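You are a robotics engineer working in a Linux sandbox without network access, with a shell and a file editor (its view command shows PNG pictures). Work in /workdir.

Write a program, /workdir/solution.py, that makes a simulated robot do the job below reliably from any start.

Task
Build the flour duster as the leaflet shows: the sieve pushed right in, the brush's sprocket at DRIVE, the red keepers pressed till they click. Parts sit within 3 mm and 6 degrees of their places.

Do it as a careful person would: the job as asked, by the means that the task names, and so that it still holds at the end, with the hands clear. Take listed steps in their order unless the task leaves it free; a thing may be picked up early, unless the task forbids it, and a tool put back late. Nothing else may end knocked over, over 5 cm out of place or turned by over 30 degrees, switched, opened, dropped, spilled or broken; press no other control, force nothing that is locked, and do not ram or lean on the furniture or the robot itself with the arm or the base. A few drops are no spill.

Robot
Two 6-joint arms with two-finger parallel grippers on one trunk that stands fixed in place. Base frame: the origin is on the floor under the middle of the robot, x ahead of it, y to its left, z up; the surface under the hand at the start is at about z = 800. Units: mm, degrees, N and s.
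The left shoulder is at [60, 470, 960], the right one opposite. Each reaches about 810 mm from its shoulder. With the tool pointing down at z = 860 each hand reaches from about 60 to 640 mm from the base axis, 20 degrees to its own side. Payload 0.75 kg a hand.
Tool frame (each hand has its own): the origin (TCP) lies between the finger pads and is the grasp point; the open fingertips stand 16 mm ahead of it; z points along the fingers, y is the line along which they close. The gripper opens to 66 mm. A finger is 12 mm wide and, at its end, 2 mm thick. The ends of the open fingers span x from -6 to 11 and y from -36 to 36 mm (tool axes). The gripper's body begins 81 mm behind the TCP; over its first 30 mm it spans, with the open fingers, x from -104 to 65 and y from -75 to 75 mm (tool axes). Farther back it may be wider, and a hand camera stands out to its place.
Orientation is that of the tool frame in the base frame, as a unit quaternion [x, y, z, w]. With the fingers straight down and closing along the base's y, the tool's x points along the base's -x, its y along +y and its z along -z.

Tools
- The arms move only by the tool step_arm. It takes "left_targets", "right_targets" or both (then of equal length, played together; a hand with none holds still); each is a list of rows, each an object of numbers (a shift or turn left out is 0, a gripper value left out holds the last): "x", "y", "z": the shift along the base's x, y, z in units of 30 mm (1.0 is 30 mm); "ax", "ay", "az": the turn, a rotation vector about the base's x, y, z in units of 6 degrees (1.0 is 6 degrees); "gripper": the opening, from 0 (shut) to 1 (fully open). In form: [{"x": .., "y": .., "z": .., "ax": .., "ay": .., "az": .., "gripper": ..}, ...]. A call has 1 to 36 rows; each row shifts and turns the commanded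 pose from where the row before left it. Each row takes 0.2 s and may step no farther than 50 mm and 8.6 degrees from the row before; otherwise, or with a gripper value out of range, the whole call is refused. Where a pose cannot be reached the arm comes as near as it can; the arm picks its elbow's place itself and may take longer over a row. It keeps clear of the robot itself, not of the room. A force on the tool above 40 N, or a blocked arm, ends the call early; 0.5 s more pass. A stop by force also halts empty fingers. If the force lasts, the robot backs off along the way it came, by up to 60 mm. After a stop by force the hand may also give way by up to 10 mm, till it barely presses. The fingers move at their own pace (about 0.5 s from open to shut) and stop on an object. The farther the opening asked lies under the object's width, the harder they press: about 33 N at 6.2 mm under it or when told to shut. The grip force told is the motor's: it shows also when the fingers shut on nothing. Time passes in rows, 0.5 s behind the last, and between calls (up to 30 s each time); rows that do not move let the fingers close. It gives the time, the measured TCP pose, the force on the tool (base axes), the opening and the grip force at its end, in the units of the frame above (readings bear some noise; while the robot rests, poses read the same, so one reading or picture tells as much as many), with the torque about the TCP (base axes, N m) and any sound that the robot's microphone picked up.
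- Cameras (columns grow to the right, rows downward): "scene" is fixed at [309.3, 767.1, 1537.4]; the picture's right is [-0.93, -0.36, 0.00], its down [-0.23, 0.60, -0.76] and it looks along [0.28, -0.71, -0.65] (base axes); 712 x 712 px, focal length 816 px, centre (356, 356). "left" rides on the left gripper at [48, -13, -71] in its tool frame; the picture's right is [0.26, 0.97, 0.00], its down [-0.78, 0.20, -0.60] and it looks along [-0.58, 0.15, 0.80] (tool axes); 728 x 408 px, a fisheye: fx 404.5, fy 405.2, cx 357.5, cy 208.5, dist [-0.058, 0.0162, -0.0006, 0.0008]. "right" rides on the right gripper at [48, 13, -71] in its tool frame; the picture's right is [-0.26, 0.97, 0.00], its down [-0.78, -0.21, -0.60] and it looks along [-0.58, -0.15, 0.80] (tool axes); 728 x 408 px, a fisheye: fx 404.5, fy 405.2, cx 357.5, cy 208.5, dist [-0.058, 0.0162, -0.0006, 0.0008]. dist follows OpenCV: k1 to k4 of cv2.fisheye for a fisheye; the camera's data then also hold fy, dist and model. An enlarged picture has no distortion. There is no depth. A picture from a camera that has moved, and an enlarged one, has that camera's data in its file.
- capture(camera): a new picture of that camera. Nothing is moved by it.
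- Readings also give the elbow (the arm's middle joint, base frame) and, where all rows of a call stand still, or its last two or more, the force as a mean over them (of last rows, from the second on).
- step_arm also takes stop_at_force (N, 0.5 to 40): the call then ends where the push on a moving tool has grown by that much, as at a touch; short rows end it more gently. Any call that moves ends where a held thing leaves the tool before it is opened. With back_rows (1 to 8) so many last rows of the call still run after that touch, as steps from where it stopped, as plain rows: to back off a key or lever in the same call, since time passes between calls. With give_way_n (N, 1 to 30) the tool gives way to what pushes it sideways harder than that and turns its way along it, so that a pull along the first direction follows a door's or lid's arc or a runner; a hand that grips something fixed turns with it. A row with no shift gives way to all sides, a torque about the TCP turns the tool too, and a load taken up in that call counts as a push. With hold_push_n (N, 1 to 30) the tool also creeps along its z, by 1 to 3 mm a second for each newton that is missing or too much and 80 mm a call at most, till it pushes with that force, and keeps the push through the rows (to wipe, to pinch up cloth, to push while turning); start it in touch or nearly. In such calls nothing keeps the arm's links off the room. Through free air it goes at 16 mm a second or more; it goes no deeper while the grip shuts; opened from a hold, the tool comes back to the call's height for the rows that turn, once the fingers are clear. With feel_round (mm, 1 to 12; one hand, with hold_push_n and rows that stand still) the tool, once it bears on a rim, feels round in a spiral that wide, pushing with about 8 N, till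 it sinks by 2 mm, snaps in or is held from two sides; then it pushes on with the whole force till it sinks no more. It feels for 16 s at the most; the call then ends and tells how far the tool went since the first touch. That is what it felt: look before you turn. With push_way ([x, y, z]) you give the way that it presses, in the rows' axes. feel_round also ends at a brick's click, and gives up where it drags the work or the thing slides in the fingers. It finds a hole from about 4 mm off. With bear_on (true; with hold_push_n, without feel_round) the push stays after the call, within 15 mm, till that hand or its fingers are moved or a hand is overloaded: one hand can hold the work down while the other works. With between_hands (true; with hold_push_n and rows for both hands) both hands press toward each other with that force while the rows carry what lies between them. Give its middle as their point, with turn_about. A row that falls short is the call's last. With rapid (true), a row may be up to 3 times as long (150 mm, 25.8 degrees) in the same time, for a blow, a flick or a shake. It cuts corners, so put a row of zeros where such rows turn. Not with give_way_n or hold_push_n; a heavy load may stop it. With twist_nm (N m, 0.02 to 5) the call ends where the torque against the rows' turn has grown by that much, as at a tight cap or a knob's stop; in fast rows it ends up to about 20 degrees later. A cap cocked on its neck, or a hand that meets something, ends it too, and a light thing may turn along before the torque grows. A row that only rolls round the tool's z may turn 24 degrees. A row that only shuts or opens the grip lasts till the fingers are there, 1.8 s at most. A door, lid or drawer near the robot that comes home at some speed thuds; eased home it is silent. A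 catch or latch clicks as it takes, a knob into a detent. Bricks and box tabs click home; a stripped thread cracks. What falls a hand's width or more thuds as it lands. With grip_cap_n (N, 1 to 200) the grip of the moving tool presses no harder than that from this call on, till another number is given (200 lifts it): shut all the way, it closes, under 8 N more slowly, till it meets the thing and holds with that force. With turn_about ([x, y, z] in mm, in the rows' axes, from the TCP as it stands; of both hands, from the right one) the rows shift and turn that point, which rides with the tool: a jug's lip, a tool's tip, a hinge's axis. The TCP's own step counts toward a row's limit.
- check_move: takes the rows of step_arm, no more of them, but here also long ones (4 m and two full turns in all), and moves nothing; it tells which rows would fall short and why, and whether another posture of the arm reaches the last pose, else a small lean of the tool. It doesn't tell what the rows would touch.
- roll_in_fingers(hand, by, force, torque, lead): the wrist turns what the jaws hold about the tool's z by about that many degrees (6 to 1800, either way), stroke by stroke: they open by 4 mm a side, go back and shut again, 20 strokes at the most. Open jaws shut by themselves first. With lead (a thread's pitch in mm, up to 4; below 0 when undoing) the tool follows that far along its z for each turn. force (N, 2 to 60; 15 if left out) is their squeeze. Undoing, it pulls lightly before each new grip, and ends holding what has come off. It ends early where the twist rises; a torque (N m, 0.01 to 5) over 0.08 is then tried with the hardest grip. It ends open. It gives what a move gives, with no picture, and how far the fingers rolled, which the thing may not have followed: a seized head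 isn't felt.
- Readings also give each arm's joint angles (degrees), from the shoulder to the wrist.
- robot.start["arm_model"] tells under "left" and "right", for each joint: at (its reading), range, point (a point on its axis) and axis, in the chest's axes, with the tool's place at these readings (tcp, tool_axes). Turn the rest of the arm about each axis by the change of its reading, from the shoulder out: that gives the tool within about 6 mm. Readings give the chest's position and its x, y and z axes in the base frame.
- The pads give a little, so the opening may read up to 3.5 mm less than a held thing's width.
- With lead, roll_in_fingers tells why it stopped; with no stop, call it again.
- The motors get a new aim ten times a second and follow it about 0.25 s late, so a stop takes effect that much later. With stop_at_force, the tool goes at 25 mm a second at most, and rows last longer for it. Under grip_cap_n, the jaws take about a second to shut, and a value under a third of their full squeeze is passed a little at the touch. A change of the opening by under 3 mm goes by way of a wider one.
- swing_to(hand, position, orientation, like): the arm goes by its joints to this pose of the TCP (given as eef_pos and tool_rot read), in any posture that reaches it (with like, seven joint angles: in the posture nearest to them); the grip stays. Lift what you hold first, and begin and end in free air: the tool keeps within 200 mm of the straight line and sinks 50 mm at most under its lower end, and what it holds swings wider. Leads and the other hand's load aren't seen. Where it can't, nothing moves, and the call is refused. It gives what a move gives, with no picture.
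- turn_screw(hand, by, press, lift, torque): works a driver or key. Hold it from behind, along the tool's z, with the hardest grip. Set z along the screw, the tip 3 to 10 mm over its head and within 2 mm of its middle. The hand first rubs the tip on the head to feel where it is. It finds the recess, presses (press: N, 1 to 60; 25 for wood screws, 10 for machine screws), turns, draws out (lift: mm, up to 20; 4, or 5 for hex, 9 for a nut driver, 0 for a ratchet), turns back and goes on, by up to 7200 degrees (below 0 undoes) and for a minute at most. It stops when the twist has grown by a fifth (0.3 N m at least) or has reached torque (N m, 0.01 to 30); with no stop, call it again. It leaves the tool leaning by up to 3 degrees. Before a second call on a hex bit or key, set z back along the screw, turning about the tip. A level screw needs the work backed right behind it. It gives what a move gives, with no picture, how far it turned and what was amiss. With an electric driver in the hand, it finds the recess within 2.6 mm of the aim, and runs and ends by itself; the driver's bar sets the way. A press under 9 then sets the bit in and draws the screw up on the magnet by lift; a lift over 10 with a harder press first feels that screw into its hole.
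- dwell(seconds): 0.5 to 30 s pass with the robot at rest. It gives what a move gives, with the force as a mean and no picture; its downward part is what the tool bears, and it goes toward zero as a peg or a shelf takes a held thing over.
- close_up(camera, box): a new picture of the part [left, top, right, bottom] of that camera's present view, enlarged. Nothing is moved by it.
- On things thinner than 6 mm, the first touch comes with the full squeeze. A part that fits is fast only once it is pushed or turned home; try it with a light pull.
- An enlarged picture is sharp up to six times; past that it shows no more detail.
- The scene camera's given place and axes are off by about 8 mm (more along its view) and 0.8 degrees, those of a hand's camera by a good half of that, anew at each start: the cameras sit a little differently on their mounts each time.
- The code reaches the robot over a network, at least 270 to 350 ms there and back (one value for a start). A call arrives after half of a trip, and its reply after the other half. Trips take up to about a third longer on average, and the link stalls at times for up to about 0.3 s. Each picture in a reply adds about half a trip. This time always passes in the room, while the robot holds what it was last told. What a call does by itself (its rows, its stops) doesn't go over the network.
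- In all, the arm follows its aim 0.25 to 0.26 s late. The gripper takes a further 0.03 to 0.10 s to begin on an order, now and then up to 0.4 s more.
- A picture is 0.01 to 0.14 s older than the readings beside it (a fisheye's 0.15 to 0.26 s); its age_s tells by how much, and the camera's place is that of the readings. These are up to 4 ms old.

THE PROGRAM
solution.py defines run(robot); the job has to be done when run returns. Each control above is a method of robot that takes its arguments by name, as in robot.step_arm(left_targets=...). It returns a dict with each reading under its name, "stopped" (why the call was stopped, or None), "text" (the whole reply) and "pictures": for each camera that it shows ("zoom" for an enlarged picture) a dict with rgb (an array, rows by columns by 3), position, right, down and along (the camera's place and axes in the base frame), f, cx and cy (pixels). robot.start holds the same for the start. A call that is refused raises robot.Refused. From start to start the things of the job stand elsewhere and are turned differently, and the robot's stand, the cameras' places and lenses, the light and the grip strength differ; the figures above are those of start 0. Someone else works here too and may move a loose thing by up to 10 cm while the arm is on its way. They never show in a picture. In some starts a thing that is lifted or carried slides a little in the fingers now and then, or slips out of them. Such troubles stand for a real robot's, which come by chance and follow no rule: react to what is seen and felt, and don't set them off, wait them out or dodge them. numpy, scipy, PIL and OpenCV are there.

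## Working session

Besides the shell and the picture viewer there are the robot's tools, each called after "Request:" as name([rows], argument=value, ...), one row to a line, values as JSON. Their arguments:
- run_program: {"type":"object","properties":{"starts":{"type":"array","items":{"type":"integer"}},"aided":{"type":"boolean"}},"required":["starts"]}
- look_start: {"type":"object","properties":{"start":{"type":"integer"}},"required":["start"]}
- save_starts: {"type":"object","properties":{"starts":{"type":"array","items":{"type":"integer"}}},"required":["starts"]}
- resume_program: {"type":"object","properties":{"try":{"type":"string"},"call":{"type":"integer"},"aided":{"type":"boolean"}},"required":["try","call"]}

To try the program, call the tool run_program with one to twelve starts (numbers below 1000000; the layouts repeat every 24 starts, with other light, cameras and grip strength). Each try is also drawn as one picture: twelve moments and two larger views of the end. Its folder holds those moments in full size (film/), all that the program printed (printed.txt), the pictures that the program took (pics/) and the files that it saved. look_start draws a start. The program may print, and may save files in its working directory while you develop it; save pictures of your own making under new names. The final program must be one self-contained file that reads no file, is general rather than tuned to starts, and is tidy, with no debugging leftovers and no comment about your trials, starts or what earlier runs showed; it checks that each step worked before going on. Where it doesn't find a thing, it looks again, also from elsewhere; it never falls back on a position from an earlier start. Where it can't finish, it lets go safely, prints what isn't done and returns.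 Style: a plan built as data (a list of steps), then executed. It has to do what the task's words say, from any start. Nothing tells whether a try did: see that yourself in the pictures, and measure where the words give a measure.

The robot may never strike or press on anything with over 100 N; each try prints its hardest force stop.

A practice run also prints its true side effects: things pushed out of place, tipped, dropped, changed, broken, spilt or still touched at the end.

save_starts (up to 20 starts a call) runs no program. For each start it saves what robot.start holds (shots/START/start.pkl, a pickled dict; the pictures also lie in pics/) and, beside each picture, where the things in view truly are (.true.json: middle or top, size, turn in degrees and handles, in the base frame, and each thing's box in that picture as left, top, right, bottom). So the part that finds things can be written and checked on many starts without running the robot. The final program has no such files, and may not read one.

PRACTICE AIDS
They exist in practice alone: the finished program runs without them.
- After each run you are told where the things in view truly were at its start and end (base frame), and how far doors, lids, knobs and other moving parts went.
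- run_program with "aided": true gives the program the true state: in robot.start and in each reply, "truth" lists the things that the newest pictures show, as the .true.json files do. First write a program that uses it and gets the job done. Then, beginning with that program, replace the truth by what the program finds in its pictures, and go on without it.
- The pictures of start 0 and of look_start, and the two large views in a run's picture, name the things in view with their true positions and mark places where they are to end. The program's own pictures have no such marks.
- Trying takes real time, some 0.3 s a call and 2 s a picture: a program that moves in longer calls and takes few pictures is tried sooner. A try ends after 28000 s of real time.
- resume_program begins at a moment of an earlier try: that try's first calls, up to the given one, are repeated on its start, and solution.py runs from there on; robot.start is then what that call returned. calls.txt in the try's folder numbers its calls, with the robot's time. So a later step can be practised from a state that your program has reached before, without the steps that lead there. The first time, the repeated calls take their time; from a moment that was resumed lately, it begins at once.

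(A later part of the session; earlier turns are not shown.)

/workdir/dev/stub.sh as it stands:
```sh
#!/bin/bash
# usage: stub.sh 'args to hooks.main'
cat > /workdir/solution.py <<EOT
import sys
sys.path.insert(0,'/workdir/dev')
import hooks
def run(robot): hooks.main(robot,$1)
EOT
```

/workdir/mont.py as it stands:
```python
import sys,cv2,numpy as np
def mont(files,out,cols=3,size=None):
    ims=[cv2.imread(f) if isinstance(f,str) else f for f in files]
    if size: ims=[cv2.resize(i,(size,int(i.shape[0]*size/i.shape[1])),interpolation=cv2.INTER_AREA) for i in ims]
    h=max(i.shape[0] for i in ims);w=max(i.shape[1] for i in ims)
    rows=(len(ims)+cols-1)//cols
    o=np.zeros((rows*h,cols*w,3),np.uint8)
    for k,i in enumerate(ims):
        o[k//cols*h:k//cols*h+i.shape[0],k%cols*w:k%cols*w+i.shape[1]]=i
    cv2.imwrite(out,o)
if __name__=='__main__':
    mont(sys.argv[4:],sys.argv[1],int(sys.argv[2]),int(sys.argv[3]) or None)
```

Request:
run_program(starts=[127,112,113,114,115,116,117,118,119,120,121,122], aided=false)

```text
start 127: the program ran to its end; ended at 780 s after 332 calls; force stops 0; side effects: none; picture: runs/040_start127/film.png
truly, at the start (base frame, mm): flour duster trough middle [430.0, -90.0, 844.0], turned 4.0 degrees; sieve drawer middle [743.0, 261.0, 824.0], turned 20.0 degrees; shaft bearing middle [550.0, 178.0, 817.0], turned -12.0 degrees; shaft bearing middle [459.0, 25.0, 809.0], turned 128.0 degrees; brush roller middle [566.0, -364.0, 833.0], turned -90.0 degrees; duster lid middle [437.0, -285.0, 816.0], turned 96.0 degrees; bearing keeper middle [396.0, 135.0, 813.0], turned -32.0 degrees; bearing keeper middle [452.0, 201.0, 813.0], turned -8.0 degrees; green parts board middle [640.0, 220.0, 808.0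], turned -90.0 degrees
truly, at the end (base frame, mm): flour duster trough middle [379.0, 23.0, 844.0], turned -143.0 degrees; sieve drawer middle [365.0, 42.0, 837.0], turned -143.0 degrees; shaft bearing middle [305.0, -34.0, 851.0], turned 37.0 degrees; shaft bearing middle [455.0, 80.0, 851.0], turned 37.0 degrees; brush roller middle [377.0, 21.0, 856.0], turned -143.0 degrees; duster lid middle [379.0, 22.0, 896.0], turned 37.0 degrees; bearing keeper middle [304.0, -34.0, 874.0], turned 37.0 degrees
truly, parts that move: dial turns from 0 (shut) to 355 (open) degrees: 0 at the start, 0 to 0 on the way, 0 at the end; tool box lid turns from 0 (shut) to 100 (open) degrees: -0 at the start, -0 to -0 on the way, -0 at the end
push the sieve in: the left arm did not get there: stopped in row 10 (left hand): the held thing left the tool; the commanded pose is now the measured one
The flour duster is built.

start 112: the program ran to its end; ended at 626 s after 258 calls; force stops 0; side effects: none; picture: runs/040_start112/film.png
truly, at the start (base frame, mm): flour duster trough middle [684.0, 75.0, 844.0], turned 156.0 degrees; sieve drawer middle [543.0, 498.0, 814.0], turned -172.0 degrees; shaft bearing middle [499.0, 98.0, 809.0], turned 20.0 degrees; shaft bearing middle [585.0, 213.0, 809.0], turned 25.0 degrees; brush roller middle [571.0, -262.0, 833.0], turned -82.0 degrees; duster lid middle [742.0, -301.0, 824.0], turned -96.0 degrees; bearing keeper middle [634.0, 386.0, 821.0], turned 99.0 degrees; bearing keeper middle [502.0, 181.0, 813.0], turned -115.0 degrees; dial middle [590.0, 650.0, 848.0], turned to 0.0 degrees (shut 0.0, open 355.0); kitchen timer middle [590.0, 650.0, 817.0], turned -90.0 degrees; tool box lid middle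 [620.0, 985.0, 975.0], turned to -0.0 degrees (shut 0.0, open 100.0); steel tool box middle [625.0, 994.0, 885.0], turned -90.0 degrees
truly, at the end (base frame, mm): flour duster trough middle [412.0, 30.0, 844.0], turned -146.0 degrees; sieve drawer middle [398.0, 49.0, 837.0], turned -146.0 degrees; shaft bearing middle [490.0, 82.0, 851.0], turned 34.0 degrees; shaft bearing middle [334.0, -23.0, 851.0], turned 34.0 degrees; brush roller middle [408.0, 27.0, 856.0], turned -146.0 degrees; duster lid middle [412.0, 30.0, 896.0], turned 33.0 degrees; bearing keeper middle [490.0, 82.0, 874.0], turned 34.0 degrees; bearing keeper middle [333.0, -22.0, 874.0], turned -146.0 degrees
truly, parts that move: dial turns from 0 (shut) to 355 (open) degrees: 0 at the start, 0 to 0 on the way, 0 at the end; tool box lid turns from 0 (shut) to 100 (open) degrees: -0 at the start, -0 to -0 on the way, -0 at the end
seat the bearing at DRIVE: the bearing is not where it was
The flour duster is built.

start 113: the program ran to its end; ended at 617 s after 259 calls; force stops 0; side effects: none; picture: runs/040_start113/film.png
truly, at the start (base frame, mm): flour duster trough middle [571.0, -53.0, 844.0], turned 157.0 degrees; sieve drawer middle [635.0, 381.0, 815.0], turned 81.0 degrees; shaft bearing middle [514.0, 251.0, 817.0], turned 112.0 degrees; shaft bearing middle [589.0, 92.0, 809.0], turned -59.0 degrees; brush roller middle [561.0, -346.0, 833.0], turned -89.0 degrees; duster lid middle [666.0, -438.0, 824.0], turned -91.0 degrees; bearing keeper middle [445.0, 373.0, 813.0], turned -10.0 degrees; bearing keeper middle [527.0, 296.0, 821.0], turned -32.0 degrees; green parts board middle [640.0, 270.0, 808.0], turned -90.0 degrees; green fittings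 board middle [636.0, -340.0, 818.0], turned -89.0 degrees
truly, at the end (base frame, mm): flour duster trough middle [386.0, 50.0, 844.0], turned -149.0 degrees; sieve drawer middle [374.0, 71.0, 837.0], turned -149.0 degrees; shaft bearing middle [466.0, 99.0, 851.0], turned 32.0 degrees; brush roller middle [382.0, 47.0, 856.0], turned -149.0 degrees; duster lid middle [386.0, 50.0, 896.0], turned 32.0 degrees; bearing keeper middle [466.0, 99.0, 874.0], turned 31.0 degrees; bearing keeper middle [306.0, 1.0, 874.0], turned -148.0 degrees
truly, parts that move: dial turns from 0 (shut) to 355 (open) degrees: 0 at the start, 0 to 0 on the way, 0 at the end
The flour duster is built.

start 114: the program ran to its end; ended at 686 s after 280 calls; force stops 0; side effects: none; picture: runs/040_start114/film.png
truly, at the start (base frame, mm): flour duster trough middle [628.0, 24.0, 844.0], turned -97.0 degrees; sieve drawer middle [669.0, 295.0, 824.0], turned 77.0 degrees; shaft bearing middle [535.0, 415.0, 817.0], turned -103.0 degrees; shaft bearing middle [461.0, 61.0, 809.0], turned -15.0 degrees; brush roller middle [537.0, -267.0, 833.0], turned -96.0 degrees; duster lid middle [459.0, -248.0, 821.0], turned 86.0 degrees; bearing keeper middle [431.0, 300.0, 813.0], turned -84.0 degrees; bearing keeper middle [461.0, 220.0, 813.0], turned 6.0 degrees; green parts board middle [635.0, 330.0, 808.0], turned -93.0 degrees
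truly, at the end (base frame, mm): flour duster trough middle [382.0, 45.0, 844.0], turned -147.0 degrees; sieve drawer middle [370.0, 65.0, 837.0], turned -147.0 degrees; shaft bearing middle [461.0, 97.0, 851.0], turned -146.0 degrees; shaft bearing middle [304.0, -7.0, 851.0], turned 34.0 degrees; brush roller middle [379.0, 43.0, 856.0], turned -146.0 degrees; duster lid middle [382.0, 45.0, 896.0], turned 34.0 degrees; bearing keeper middle [461.0, 97.0, 874.0], turned -146.0 degrees; bearing keeper middle [304.0, -7.0, 874.0], turned 33.0 degrees
truly, parts that move: dial turns from 0 (shut) to 355 (open) degrees: 0 at the start, 0 to 0 on the way, 0 at the end
bring the trough within reach: the trough is not where it was
The flour duster is built.

start 115: the program ran to its end; ended at 818 s after 355 calls; force stops 0; side effects: none; picture: runs/040_start115/film.png
truly, at the start (base frame, mm): flour duster trough middle [470.0, -84.0, 844.0], turned 163.0 degrees; sieve drawer middle [697.0, 144.0, 822.0], turned -92.0 degrees; shaft bearing middle [351.0, 298.0, 809.0], turned -112.0 degrees; shaft bearing middle [488.0, 249.0, 808.0], turned 2.0 degrees; brush roller middle [528.0, -354.0, 833.0], turned -100.0 degrees; duster lid middle [696.0, -461.0, 824.0], turned -81.0 degrees; bearing keeper middle [411.0, 236.0, 813.0], turned -123.0 degrees; bearing keeper middle [390.0, 53.0, 813.0], turned -55.0 degrees; green fittings board middle [602.0, -363.0, 818.0], turned -100.0 degrees
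truly, at the end (base frame, mm): flour duster trough middle [384.0, 45.0, 844.0], turned -145.0 degrees; sieve drawer middle [370.0, 64.0, 837.0], turned -145.0 degrees; shaft bearing middle [461.0, 99.0, 851.0], turned -145.0 degrees; shaft bearing middle [307.0, -9.0, 851.0], turned 35.0 degrees; brush roller middle [382.0, 43.0, 856.0], turned -145.0 degrees; duster lid middle [383.0, 44.0, 896.0], turned 35.0 degrees; bearing keeper middle [307.0, -9.0, 874.0], turned -145.0 degrees; bearing keeper middle [461.0, 99.0, 874.0], turned -144.0 degrees
truly, parts that move: dial turns from 0 (shut) to 355 (open) degrees: 0 at the start, 0 to 0 on the way, 0 at the end
measure the arms: the views of the trough disagree
measure the arms: the views of the trough disagree
The flour duster is built.

start 116: the program ran to its end; ended at 671 s after 286 calls; force stops 0; side effects: none; picture: runs/040_start116/film.png
truly, at the start (base frame, mm): flour duster trough middle [575.0, 13.0, 844.0], turned 10.0 degrees; sieve drawer middle [711.0, 320.0, 824.0], turned -90.0 degrees; shaft bearing middle [576.0, 337.0, 817.0], turned 116.0 degrees; shaft bearing middle [501.0, 157.0, 809.0], turned 49.0 degrees; brush roller middle [531.0, -265.0, 833.0], turned -81.0 degrees; duster lid middle [660.0, -328.0, 824.0], turned 69.0 degrees; bearing keeper middle [548.0, 481.0, 813.0], turned 93.0 degrees; bearing keeper middle [553.0, 408.0, 821.0], turned 44.0 degrees; green parts board middle [640.0, 320.0, 808.0], turned -90.0 degrees; green fittings board middle [604.0, -250.0, 818.0], turned -81.0 degrees
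truly, at the end (base frame, mm): flour duster trough middle [385.0, 52.0, 844.0], turned -143.0 degrees; sieve drawer middle [371.0, 71.0, 837.0], turned -143.0 degrees; shaft bearing middle [461.0, 108.0, 851.0], turned 37.0 degrees; shaft bearing middle [310.0, -4.0, 851.0], turned 37.0 degrees; brush roller middle [382.0, 50.0, 856.0], turned -143.0 degrees; duster lid middle [386.0, 52.0, 896.0], turned 37.0 degrees; bearing keeper middle [461.0, 108.0, 874.0], turned 37.0 degrees; bearing keeper middle [310.0, -4.0, 874.0], turned 37.0 degrees
truly, parts that move: dial turns from 0 (shut) to 355 (open) degrees: 0 at the start, 0 to 0 on the way, 0 at the end
The flour duster is built.

start 117: the program ran to its end; ended at 690 s after 289 calls; force stops 0; side effects: none; picture: runs/040_start117/film.png
truly, at the start (base frame, mm): flour duster trough middle [565.0, 37.0, 844.0], turned 81.0 degrees; sieve drawer middle [711.0, 320.0, 824.0], turned -90.0 degrees; shaft bearing middle [610.0, 291.0, 817.0], turned -1.0 degrees; shaft bearing middle [607.0, 469.0, 808.0], turned 94.0 degrees; brush roller middle [563.0, -291.0, 833.0], turned -87.0 degrees; duster lid middle [711.0, -322.0, 824.0], turned 122.0 degrees; bearing keeper middle [389.0, 299.0, 813.0], turned 96.0 degrees; bearing keeper middle [395.0, 226.0, 813.0], turned 161.0 degrees; green fittings board middle [637.0, -283.0, 818.0], turned -87.0 degrees
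truly, at the end (base frame, mm): flour duster trough middle [384.0, 47.0, 844.0], turned -150.0 degrees; sieve drawer middle [373.0, 68.0, 837.0], turned -150.0 degrees; shaft bearing middle [303.0, -1.0, 851.0], turned 30.0 degrees; shaft bearing middle [466.0, 94.0, 851.0], turned -150.0 degrees; brush roller middle [382.0, 45.0, 856.0], turned -150.0 degrees; duster lid middle [383.0, 46.0, 896.0], turned -150.0 degrees; bearing keeper middle [466.0, 94.0, 874.0], turned 30.0 degrees; bearing keeper middle [303.0, 0.0, 874.0], turned -150.0 degrees
truly, parts that move: dial turns from 0 (shut) to 355 (open) degrees: 0 at the start, 0 to 0 on the way, 0 at the end
The flour duster is built.

start 118: the program ran to its end; ended at 708 s after 297 calls; force stops 0; side effects: none; picture: runs/040_start118/film.png
truly, at the start (base frame, mm): flour duster trough middle [537.0, 83.0, 844.0], turned 138.0 degrees; sieve drawer middle [791.0, 392.0, 824.0], turned 25.0 degrees; shaft bearing middle [594.0, 470.0, 817.0], turned -6.0 degrees; shaft bearing middle [635.0, 347.0, 817.0], turned -31.0 degrees; brush roller middle [564.0, -281.0, 833.0], turned -78.0 degrees; duster lid middle [722.0, -300.0, 824.0], turned -141.0 degrees; bearing keeper middle [531.0, 419.0, 808.0], turned -91.0 degrees; bearing keeper middle [560.0, 344.0, 821.0], turned -19.0 degrees; dial middle [590.0, 650.0, 848.0], turned to 0.0 degrees (shut 0.0, open 355.0); tool box lid middle [620.0, 985.0, 975.0], turned to -0.0 degrees (shut 0.0, open 100.0)
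truly, at the end (base frame, mm): flour duster trough middle [421.0, 57.0, 844.0], turned -145.0 degrees; sieve drawer middle [408.0, 78.0, 837.0], turned -145.0 degrees; shaft bearing middle [499.0, 111.0, 851.0], turned 35.0 degrees; shaft bearing middle [344.0, 4.0, 851.0], turned -145.0 degrees; brush roller middle [418.0, 56.0, 856.0], turned -145.0 degrees; duster lid middle [420.0, 57.0, 896.0], turned -145.0 degrees; bearing keeper middle [499.0, 111.0, 874.0], turned -146.0 degrees; bearing keeper middle [344.0, 4.0, 874.0], turned -145.0 degrees
truly, parts that move: dial turns from 0 (shut) to 355 (open) degrees: 0 at the start, 0 to 0 on the way, 0 at the end; tool box lid turns from 0 (shut) to 100 (open) degrees: -0 at the start, -0 to -0 on the way, -0 at the end
The flour duster is built.

start 119: the program ran to its end; ended at 633 s after 274 calls; force stops 0; side effects: none; picture: runs/040_start119/film.png
truly, at the start (base frame, mm): flour duster trough middle [617.0, 35.0, 844.0], turned -143.0 degrees; sieve drawer middle [740.0, 410.0, 820.0], turned -169.0 degrees; shaft bearing middle [500.0, 200.0, 815.0], turned -80.0 degrees; shaft bearing middle [433.0, 241.0, 809.0], turned 68.0 degrees; brush roller middle [518.0, -294.0, 833.0], turned -80.0 degrees; duster lid middle [670.0, -329.0, 824.0], turned 74.0 degrees; bearing keeper middle [415.0, 335.0, 813.0], turned 140.0 degrees; bearing keeper middle [563.0, 250.0, 821.0], turned -75.0 degrees; green parts board middle [640.0, 320.0, 808.0], turned -90.0 degrees; green fittings board middle [590.0, -277.0, 818.0], turned -80.0 degrees
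truly, at the end (base frame, mm): flour duster trough middle [383.0, 51.0, 844.0], turned -144.0 degrees; sieve drawer middle [369.0, 71.0, 837.0], turned -144.0 degrees; shaft bearing middle [307.0, -4.0, 851.0], turned 36.0 degrees; shaft bearing middle [460.0, 106.0, 851.0], turned 36.0 degrees; brush roller middle [380.0, 48.0, 856.0], turned -144.0 degrees; duster lid middle [384.0, 52.0, 896.0], turned 36.0 degrees; bearing keeper middle [460.0, 106.0, 874.0], turned 36.0 degrees; bearing keeper middle [307.0, -3.0, 874.0], turned -144.0 degrees
truly, parts that move: dial turns from 0 (shut) to 355 (open) degrees: 0 at the start, 0 to 0 on the way, 0 at the end
The flour duster is built.

start 120: the program ran to its end; ended at 649 s after 275 calls; force stops 0; side effects: none; picture: runs/040_start120/film.png
truly, at the start (base frame, mm): flour duster trough middle [600.0, -22.0, 844.0], turned 129.0 degrees; sieve drawer middle [743.0, 353.0, 821.0], turned -129.0 degrees; shaft bearing middle [356.0, 220.0, 809.0], turned -60.0 degrees; shaft bearing middle [493.0, 164.0, 813.0], turned 103.0 degrees; brush roller middle [521.0, -344.0, 833.0], turned -85.0 degrees; duster lid middle [636.0, -304.0, 824.0], turned -110.0 degrees; bearing keeper middle [511.0, 382.0, 821.0], turned 141.0 degrees; bearing keeper middle [428.0, 252.0, 813.0], turned -37.0 degrees; green parts board middle [640.0, 270.0, 808.0], turned -90.0 degrees; green fittings board middle [595.0, -334.0, 818.0], turned -85.0 degrees; kitchen timer middle [540.0, 550.0, 817.0], turned -90.0 degrees
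truly, at the end (base frame, mm): flour duster trough middle [387.0, 47.0, 844.0], turned -151.0 degrees; sieve drawer middle [376.0, 68.0, 837.0], turned -151.0 degrees; shaft bearing middle [305.0, 1.0, 851.0], turned -151.0 degrees; shaft bearing middle [469.0, 93.0, 851.0], turned 29.0 degrees; brush roller middle [383.0, 45.0, 856.0], turned -151.0 degrees; duster lid middle [386.0, 47.0, 896.0], turned -151.0 degrees; bearing keeper middle [469.0, 93.0, 874.0], turned 29.0 degrees; bearing keeper middle [305.0, 1.0, 874.0], turned -151.0 degrees
truly, parts that move: dial turns from 0 (shut) to 355 (open) degrees: 0 at the start, 0 to 0 on the way, 0 at the end
bring the trough within reach: the trough is not where it was
The flour duster is built.

start 121: the program ran to its end; ended at 653 s after 273 calls; force stops 0; side effects: none; picture: runs/040_start121/film.png
truly, at the start (base frame, mm): flour duster trough middle [617.0, 7.0, 844.0], turned 176.0 degrees; sieve drawer middle [711.0, 320.0, 824.0], turned -90.0 degrees; shaft bearing middle [462.0, 277.0, 809.0], turned 163.0 degrees; shaft bearing middle [540.0, 241.0, 817.0], turned 155.0 degrees; brush roller middle [530.0, -245.0, 833.0], turned -101.0 degrees; duster lid middle [666.0, -322.0, 824.0], turned -72.0 degrees; bearing keeper middle [566.0, 343.0, 821.0], turned 77.0 degrees; bearing keeper middle [542.0, 144.0, 813.0], turned 69.0 degrees; green fittings board middle [604.0, -255.0, 818.0], turned -101.0 degrees; green parts board middle [640.0, 320.0, 808.0], turned -90.0 degrees
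truly, at the end (base frame, mm): flour duster trough middle [390.0, 58.0, 844.0], turned -147.0 degrees; sieve drawer middle [378.0, 78.0, 837.0], turned -147.0 degrees; shaft bearing middle [312.0, 6.0, 851.0], turned -147.0 degrees; brush roller middle [387.0, 55.0, 856.0], turned -147.0 degrees; duster lid middle [390.0, 57.0, 896.0], turned 33.0 degrees; bearing keeper middle [469.0, 109.0, 874.0], turned 33.0 degrees; bearing keeper middle [311.0, 7.0, 874.0], turned 33.0 degrees
truly, parts that move: dial turns from 0 (shut) to 355 (open) degrees: 0 at the start, 0 to 0 on the way, 0 at the end
seat the bearing opposite DRIVE: the bearing has shifted in the fingers
The flour duster is built.

start 122: the program ran to its end; ended at 697 s after 309 calls; force stops 0; side effects: none; picture: runs/040_start122/film.png
truly, at the start (base frame, mm): flour duster trough middle [531.0, 21.0, 844.0], turned -136.0 degrees; sieve drawer middle [692.0, 308.0, 824.0], turned -78.0 degrees; shaft bearing middle [588.0, 223.0, 817.0], turned 3.0 degrees; shaft bearing middle [379.0, 255.0, 809.0], turned -24.0 degrees; brush roller middle [551.0, -304.0, 833.0], turned -95.0 degrees; duster lid middle [680.0, -311.0, 824.0], turned -95.0 degrees; bearing keeper middle [534.0, 456.0, 819.0], turned 12.0 degrees; bearing keeper middle [584.0, 298.0, 821.0], turned -122.0 degrees; green parts board middle [640.0, 320.0, 808.0], turned -90.0 degrees
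truly, at the end (base frame, mm): flour duster trough middle [372.0, 57.0, 844.0], turned -144.0 degrees; sieve drawer middle [357.0, 75.0, 837.0], turned -144.0 degrees; shaft bearing middle [295.0, 2.0, 851.0], turned 36.0 degrees; brush roller middle [369.0, 55.0, 856.0], turned -144.0 degrees; duster lid middle [372.0, 57.0, 896.0], turned 35.0 degrees; bearing keeper middle [448.0, 111.0, 874.0], turned -144.0 degrees; bearing keeper middle [295.0, 2.0, 874.0], turned -144.0 degrees
truly, parts that move: dial turns from 0 (shut) to 355 (open) degrees: 0 at the start, 0 to 0 on the way, 0 at the end
The flour duster is built.
```

```bash
cd /workdir && L=""; for s in 127 113 121 122; do P=runs/040_start$s/pics; L="$L $(ls $P/*.png | tail -7 | sed -n '1p;2p;4p;7p' | tr '\n' ' ')"; done; python mont.py v/a.png 4 400 $L; P=runs/040_start115/pics; python mont.py v/b.png 6 280 $(ls $P/*.png | sed -n '6,41p'); ls $P/*.png | sed -n '6,41p' | xargs -n1 basename | tr '\n' ' '
```

```text
009_scene.png 010_zoom.png 011_zoom.png 014_left.png 017_zoom.png 020_zoom.png 025_scene.png 026_zoom.png 027_zoom.png 030_left.png 033_zoom.png 036_zoom.png 041_scene.png 042_zoom.png 043_zoom.png 046_zoom.png 049_zoom.png 052_zoom.png 055_zoom.png 059_right.png 062_zoom.png 065_zoom.png 067_zoom.png 070_scene.png 071_scene.png 072_scene.png 073_zoom.png 074_zoom.png 075_zoom.png 076_zoom.png 077_zoom.png 079_zoom.png 080_zoom.png 081_zoom.png 083_zoom.png 085_left.png 
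```

View /workdir/v/a.png

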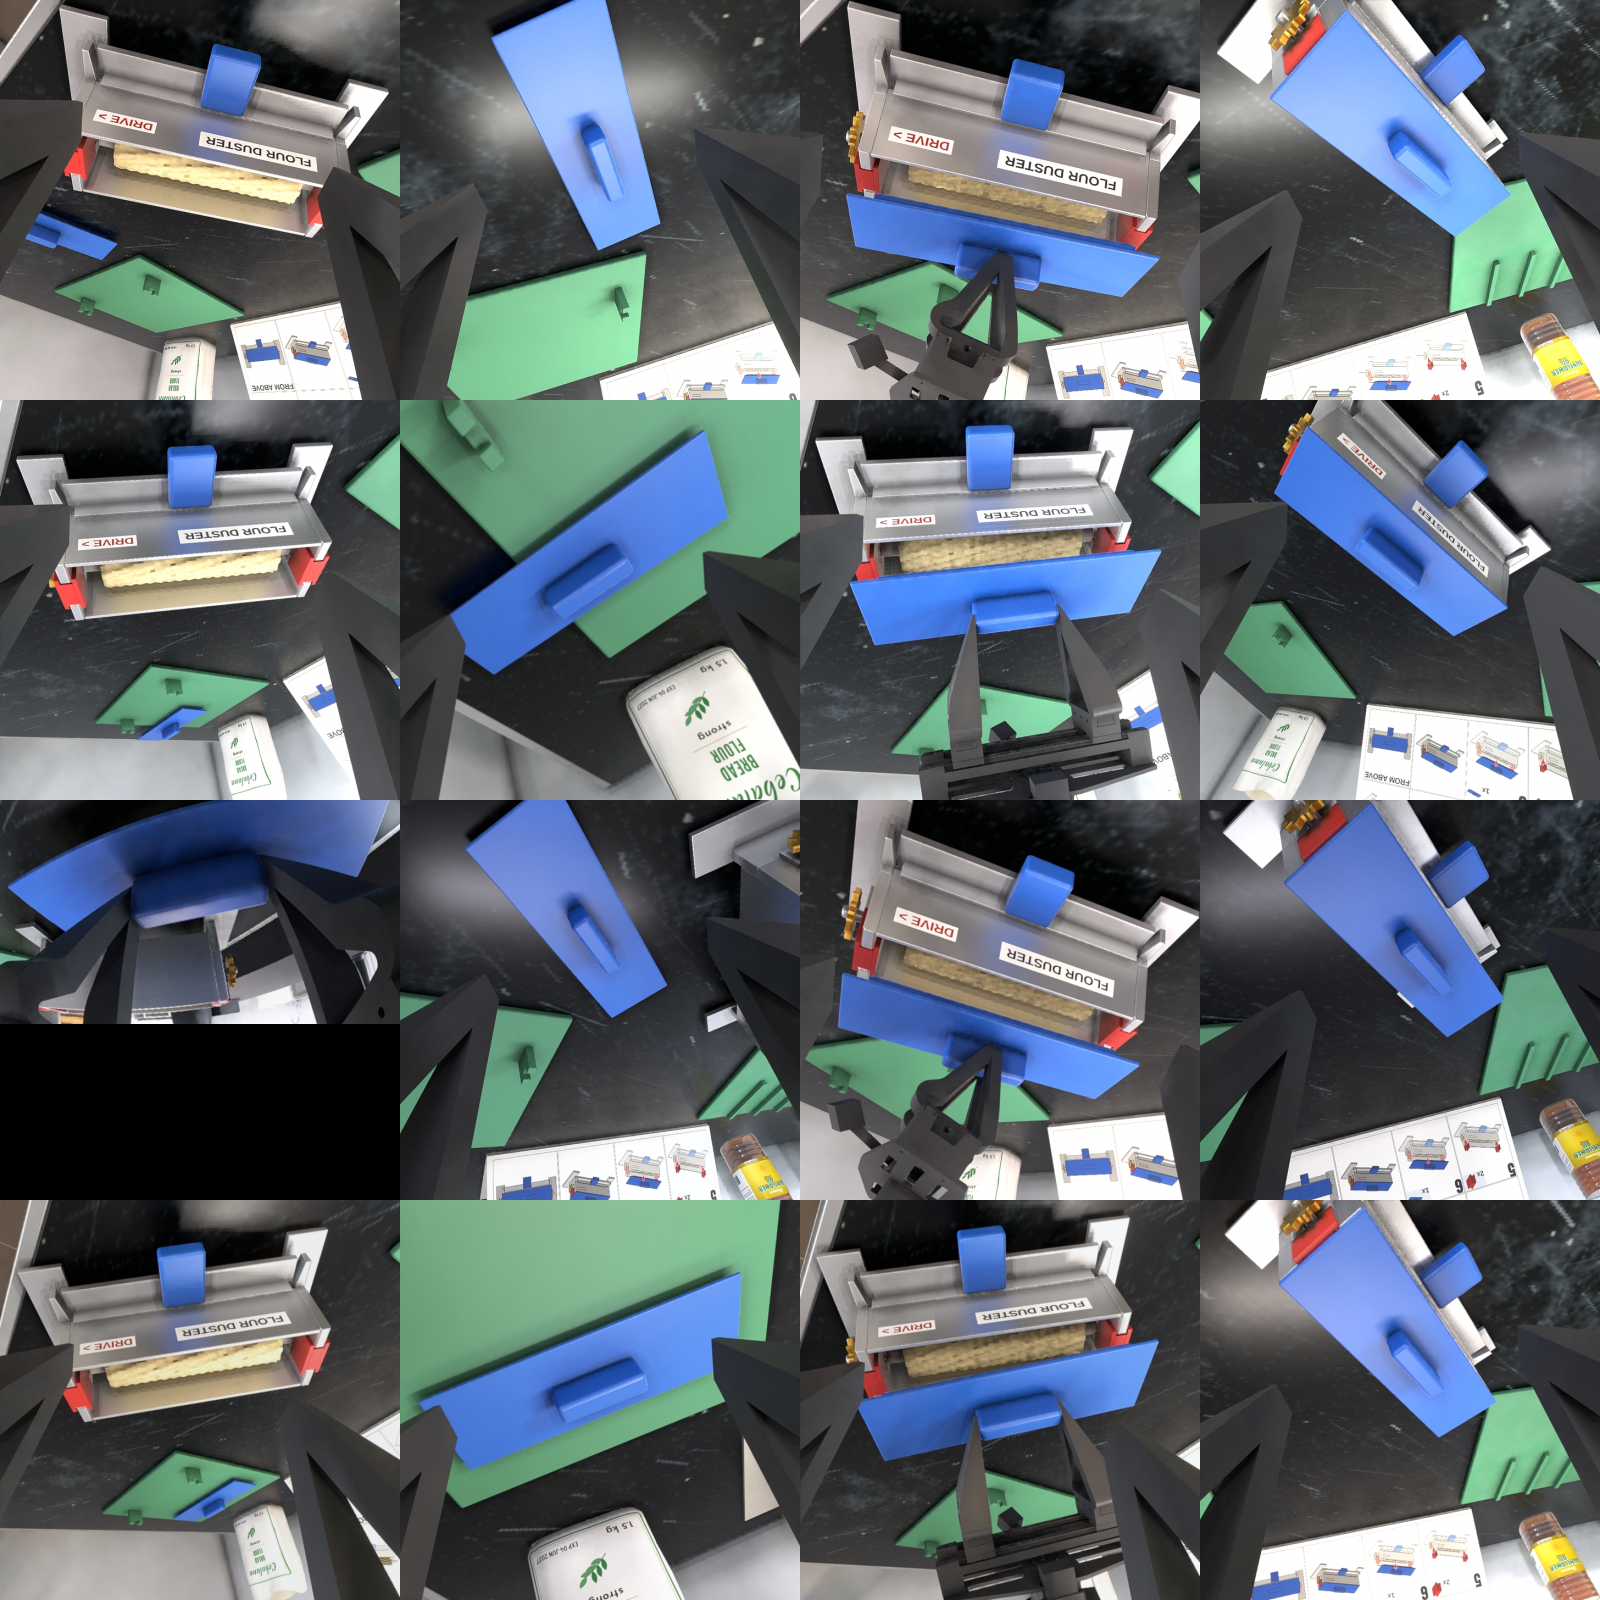

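View /workdir/v/b.png

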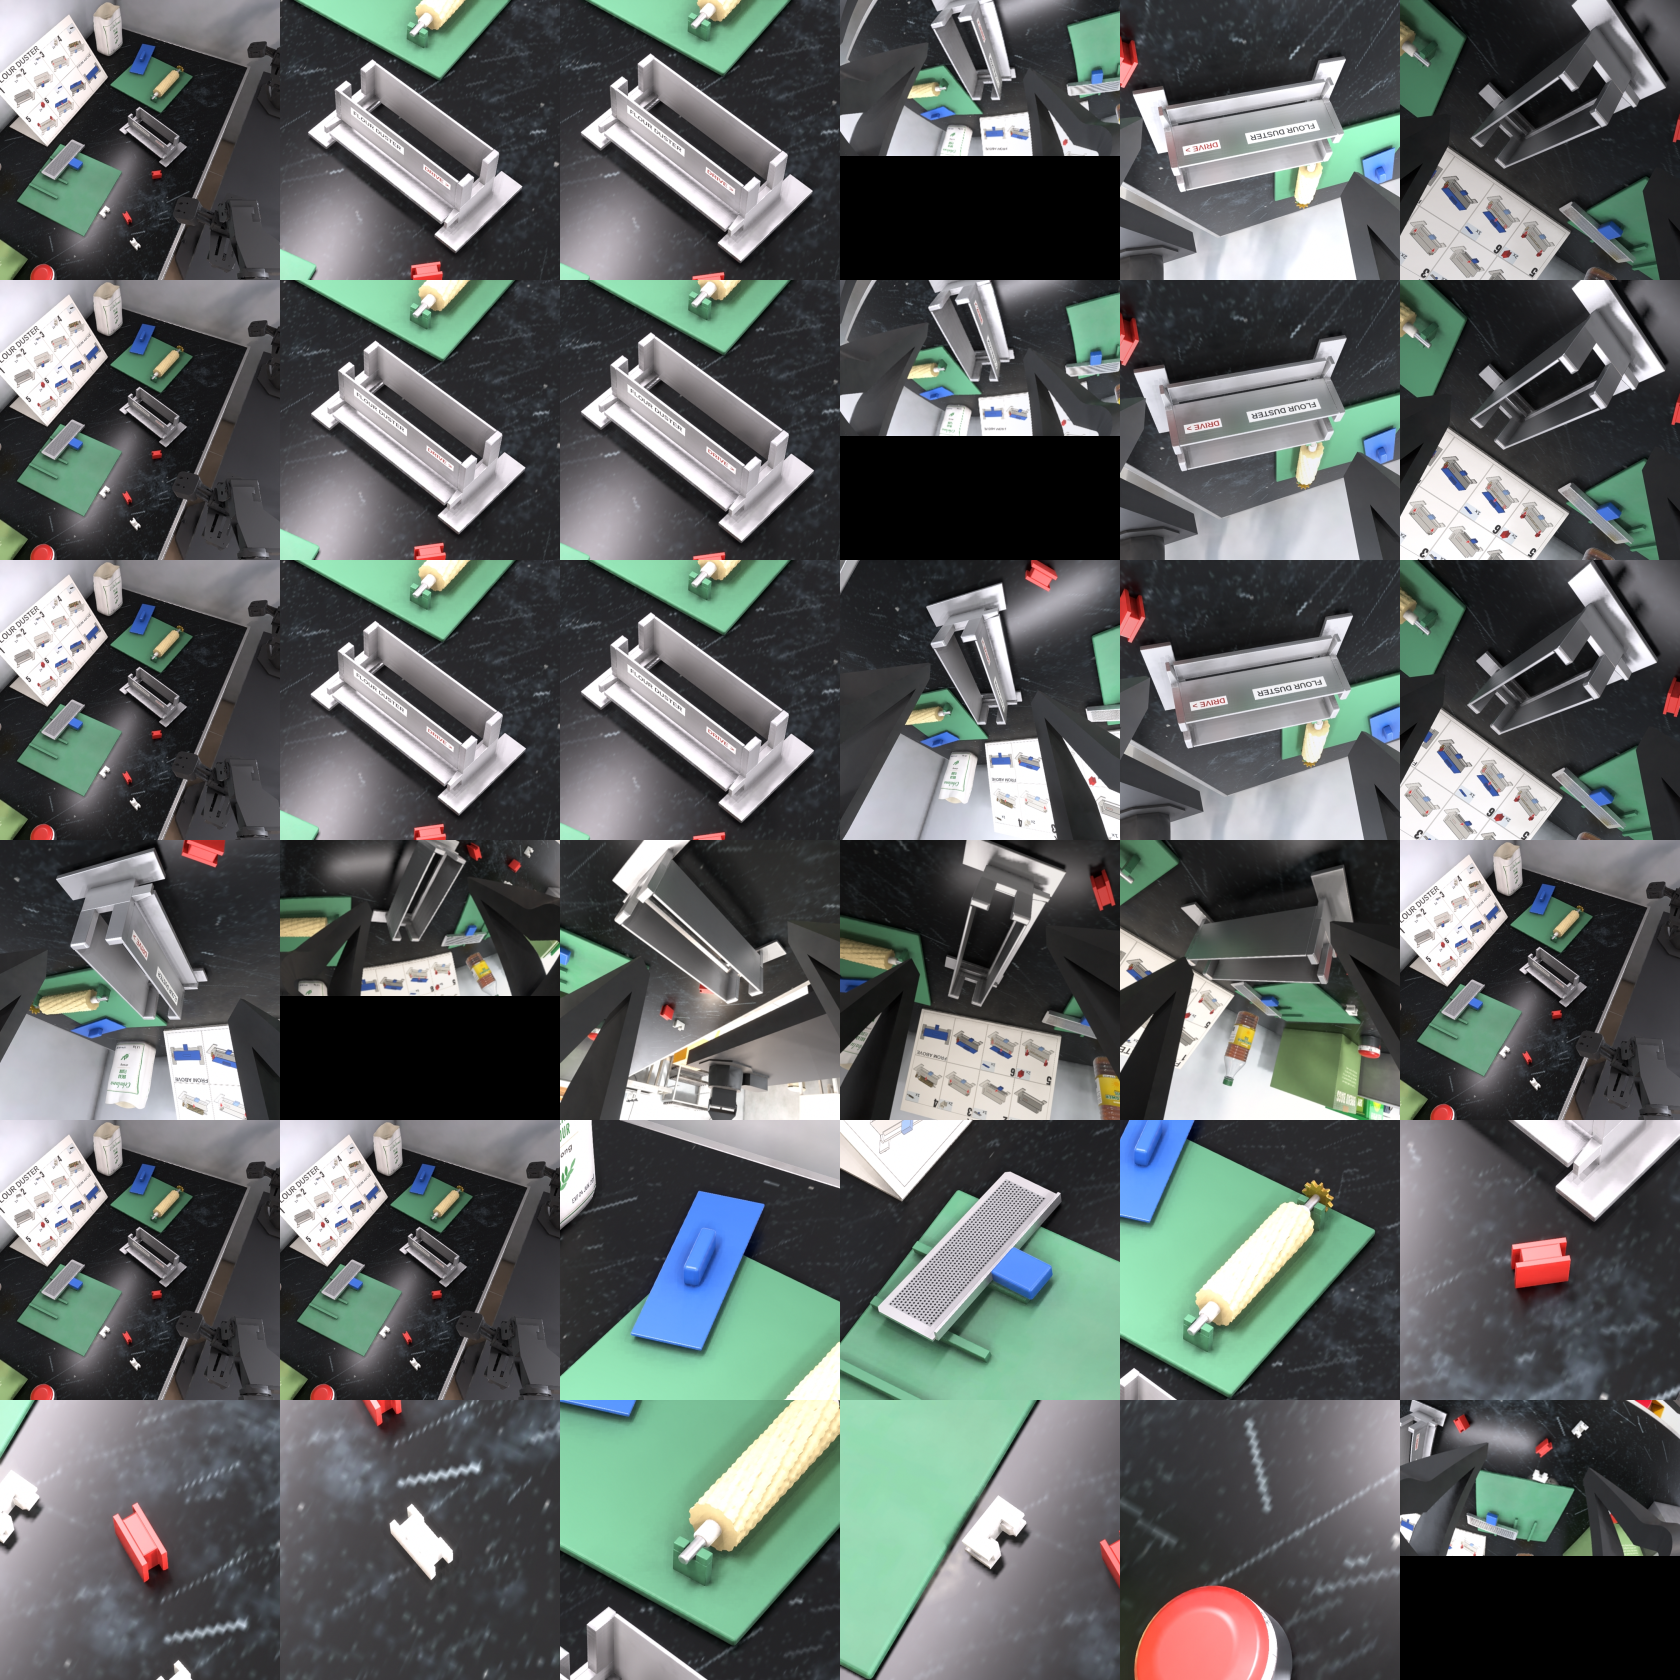

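```bash
cd /workdir && cp solution.py dev/solution_040.py && dev/stub.sh "quiet=True,upto=3"
```

```text
(no output)
```

Request:
run_program(starts=[115], aided=true)

```text
start 115: the program ran to its end; ended at 88 s after 26 calls; force stops 0; side effects: none; picture: runs/041_start115/film.png
truly, at the start (base frame, mm): flour duster trough middle [470.0, -84.0, 844.0], turned 163.0 degrees; sieve drawer middle [697.0, 144.0, 822.0], turned -92.0 degrees; shaft bearing middle [351.0, 298.0, 809.0], turned -112.0 degrees; shaft bearing middle [488.0, 249.0, 808.0], turned 2.0 degrees; brush roller middle [528.0, -354.0, 833.0], turned -100.0 degrees; duster lid middle [696.0, -461.0, 824.0], turned -81.0 degrees; bearing keeper middle [411.0, 236.0, 813.0], turned -123.0 degrees; bearing keeper middle [390.0, 53.0, 813.0], turned -55.0 degrees; green fittings board middle [602.0, -363.0, 818.0], turned -100.0 degrees
truly, at the end (base frame, mm): flour duster trough middle [470.0, -84.0, 844.0], turned 163.0 degrees; sieve drawer middle [697.0, 144.0, 822.0], turned -92.0 degrees; shaft bearing middle [351.0, 298.0, 809.0], turned -112.0 degrees; shaft bearing middle [488.0, 249.0, 808.0], turned 2.0 degrees; brush roller middle [528.0, -354.0, 833.0], turned -100.0 degrees; duster lid middle [696.0, -461.0, 824.0], turned -81.0 degrees; bearing keeper middle [411.0, 236.0, 813.0], turned -123.0 degrees; bearing keeper middle [390.0, 53.0, 813.0], turned -55.0 degrees; green fittings board middle [602.0, -363.0, 818.0], turned -100.0 degrees
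truly, parts that move: dial turns from 0 (shut) to 355 (open) degrees: 0 at the start, 0 to 0 on the way, 0 at the end
```

```bash
cd /workdir && cut -c1-190 runs/041_start115/trace.txt; ls runs/041_start115/fits | grep jpg | tr '\n' ' '; grep -n "def recognise" -A32 src/c_vision.py;  grep -n "def rating" -A16 src/c_vision.py
```

```text
[0 0s] == step 0 align the left camera
[2 3s] fix left [-0.2 -1.4  3.6  0.3 -0.  -0.5]
[2 3s] == step 1 align the right camera
[4 11s] fix right [-2.3  0.3  0.7  0.1  0.  -0.4]
[4 11s] == step 2 measure the arms
[8 22s] spot trough scene 1.93 (477.0 -94.1 -2.8 y163.1 t0.4) err [ 7.  -9.8 -2.8] y0 tilt 0 1.0s
[9 22s] spot trough scene 1.91 (477.0 -94.1 -2.9 y163.1 t0.4) err [ 6.9 -9.8 -2.9] y0 tilt 0 1.2s
[9 22s] calib 0.06 [0. 0. 0. 0. 0. 0.] [0. 0. 0. 0. 0. 0.] (475.0 -86.1 0.0 y163.1 t0.0) 0.2s
[11 30s] spot trough left 1.88 (479.6 -90.1 0.5 y158.1 t5.5) err [ 5.7 -7.7  0.3] y-5 tilt 0 1.4s
[11 30s] calib 0.12 [ 1.4 -0.3 -0.1 -4.3  1.3 -3.3] [-0. -0.  0. -0. -0. -0.] (466.9 -88.0 0.0 y162.7 t0.0) 0.5s
[13 36s] spot trough left 1.72 (465.9 -89.6 5.5 y-17.4 t0.7) err [-4.2 -5.   5.5] y180 tilt 0 1.4s
[13 36s] calib 0.31 [ 0.8 -0.3 -0.1 -3.6  0.8 -4.3] [ 0. -0.  0. -0. -0.  0.] (465.6 -90.3 0.0 y162.9 t0.0) 0.7s
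[15 45s] spot trough left 1.82 (465.2 -89.6 -0.6 y162.6 t0.4) err [-4.7 -5.3 -0.6] y-0 tilt 0 1.5s
[15 45s] calib 0.48 [ 1.1 -0.3 -0.  -3.6  0.9 -4. ] [-0.  0.  0.  0. -0. -0.] (467.0 -88.0 0.0 y162.8 t0.0) 1.2s
[17 52s] spot trough left 1.84 (467.4 -88.0 0.5 y162.8 t0.2) err [-2.7 -3.9  0.5] y-0 tilt 0 1.5s
[17 52s] calib 0.44 [ 1.1 -0.3  0.  -3.6  0.9 -4. ] [ 0. -0.  0. -0. -0. -0.] (466.7 -87.6 0.0 y162.8 t0.0) 1.7s
[20 62s] spot trough right 1.56 (472.7 -90.7 -3.6 y164.5 t2.3) err [ 2.2 -5.  -3.6] y2 tilt 0 1.6s
[20 62s] calib 0.42 [ 1.9 -0.3  0.  -3.6  0.9 -3.9] [-0.8 -0.   0.1  2.2 -0.8 -0.3] (474.1 -82.1 0.0 y163.5 t0.0) 2.1s
[22 70s] spot trough right 1.95 (469.5 -84.6 0.7 y163.7 t0.4) err [-0.4 -0.9  0.7] y1 tilt 0 1.5s
[22 70s] calib 0.55 [ 1.7 -0.3 -0.  -3.7  0.9 -3.7] [-0.6 -0.3  0.5  2.  -1.2  0.5] (471.2 -84.1 0.0 y163.0 t0.0) 1.9s
[24 80s] spot trough right 1.61 (473.2 -83.0 -0.6 y162.9 t0.7) err [ 3.7  1.1 -0.6] y-0 tilt 0 1.2s
[24 80s] calib 0.73 [ 2.  -0.3 -0.  -3.8  1.  -3.3] [-0.6  0.  -0.   2.  -1.   0.7] (473.0 -82.6 0.0 y162.9 t0.0) 2.0s
[26 87s] spot trough right 1.90 (474.0 -83.0 -0.7 y162.5 t0.3) err [ 4.   1.2 -0.7] y-0 tilt 0 1.3s
[26 87s] calib 0.72 [ 2.1 -0.2 -0.1 -3.9  1.  -3.1] [-0.5 -0.  -0.   2.  -1.1  0.8] (473.5 -82.2 0.0 y162.8 t0.0) 2.2s
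[26 87s] == step 3 find the parts
[26 87s] cpu 40
008_spot_trough.jpg 009_spot_trough.jpg 011_spot_trough.jpg 013_spot_trough.jpg 015_spot_trough.jpg 017_spot_trough.jpg 020_spot_trough.jpg 022_spot_trough.jpg 024_spot_trough.jpg 026_spot_trough.jpg 264:def recognise(part, picture, place, span):
265-    """The rating and pose of a part that lies within span of a place, whichever way round."""
266-    small = part.solid.radius < 50
267-    rough, fine = ((1.5, 8, 7, 7), (1, 4, 4, 4)) if small else ((4, 14, 4, 4), (2, 6, 2, 2))
268-    guesses = search(part, picture, place, span, part.rotations)[:6 if small else 3]
269-    best = max((track(part, picture, T, rough, 1) for _, T in guesses), key=first)
270-    best = track(part, picture, best[1], fine)
271-    for _ in range(2):
272-        rivals = [track(part, picture, best[1] @ other, fine, 2) for other in part.lookalikes]
273-        best, last = max([best] + rivals, key=lambda found: found[0] + 0.06 * found[1][2, 2]), best
274-        if best is last:
275-            break
276-    return best
277-
278-
279-def blobs(part, picture):
280-    """Places on the table where the picture shows about as much of the part's colour as the part has."""
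281-    mask = picture.mask(part.colour) * (picture.covered == 0)
282-    if part.colour == 'white':
283-        grey = cv2.GaussianBlur(picture.rgb.min(2), (0, 0), 0.8)
284-        mask = mask * (cv2.morphologyEx(grey, cv2.MORPH_TOPHAT, np.ones((41, 41), np.uint8)) > 45)
285-    mask = cv2.morphologyEx((mask > 0.4).astype(np.uint8), cv2.MORPH_CLOSE, np.ones((3, 3), np.uint8))
286-    _, _, stats, middles = cv2.connectedComponentsWithStats(mask)
287-    found = []
288-    for area, middle in zip(stats[1:, cv2.CC_STAT_AREA], middles[1:]):
289-        place = picture.on_plane(middle + 0.5, TABLE + 20)
290-        odd = abs(np.log(area / picture.scale(place) ** 2 / part.area))
291-        if odd < 1.3 and 200 < place[0] < 830 and abs(place[1]) < 620:
292-            found.append((odd, place))
293-    return [place for _, place in sorted(found, key=first)]
294-
295-
296-def boards_in(picture):
244:def rating(part, picture, T, edges):
245-    """How well the picture bears out a pose; a part that is really there gets about 1.5 to 2."""
246-    if part.colour is None:
247-        return edges / 0.29
248-    return edges / 0.6 + sum(colour_match(part, picture, T, name) * (1.05 if name == part.colour else 0.5)
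249-                             for name in part.coloured)
250-
251-
252-def share_shown(solid, picture, T):
253-    """How much of the solid's outline is neither hidden nor out of the picture."""
254-    whole = solid.edges_seen(apply(inverse(T), picture.camera[:3, 3]), len(solid.points))
255-    return len(outline(solid, picture, T, len(solid.points))[0]) / max(len(whole), 1)
256-
257-
258-def track(part, picture, T, doubt, rounds=3):
259-    """The rating and pose of a part that is known to be near T."""
260-    T, edges = free_fit(part.solid, picture, T, doubt, rounds)
```

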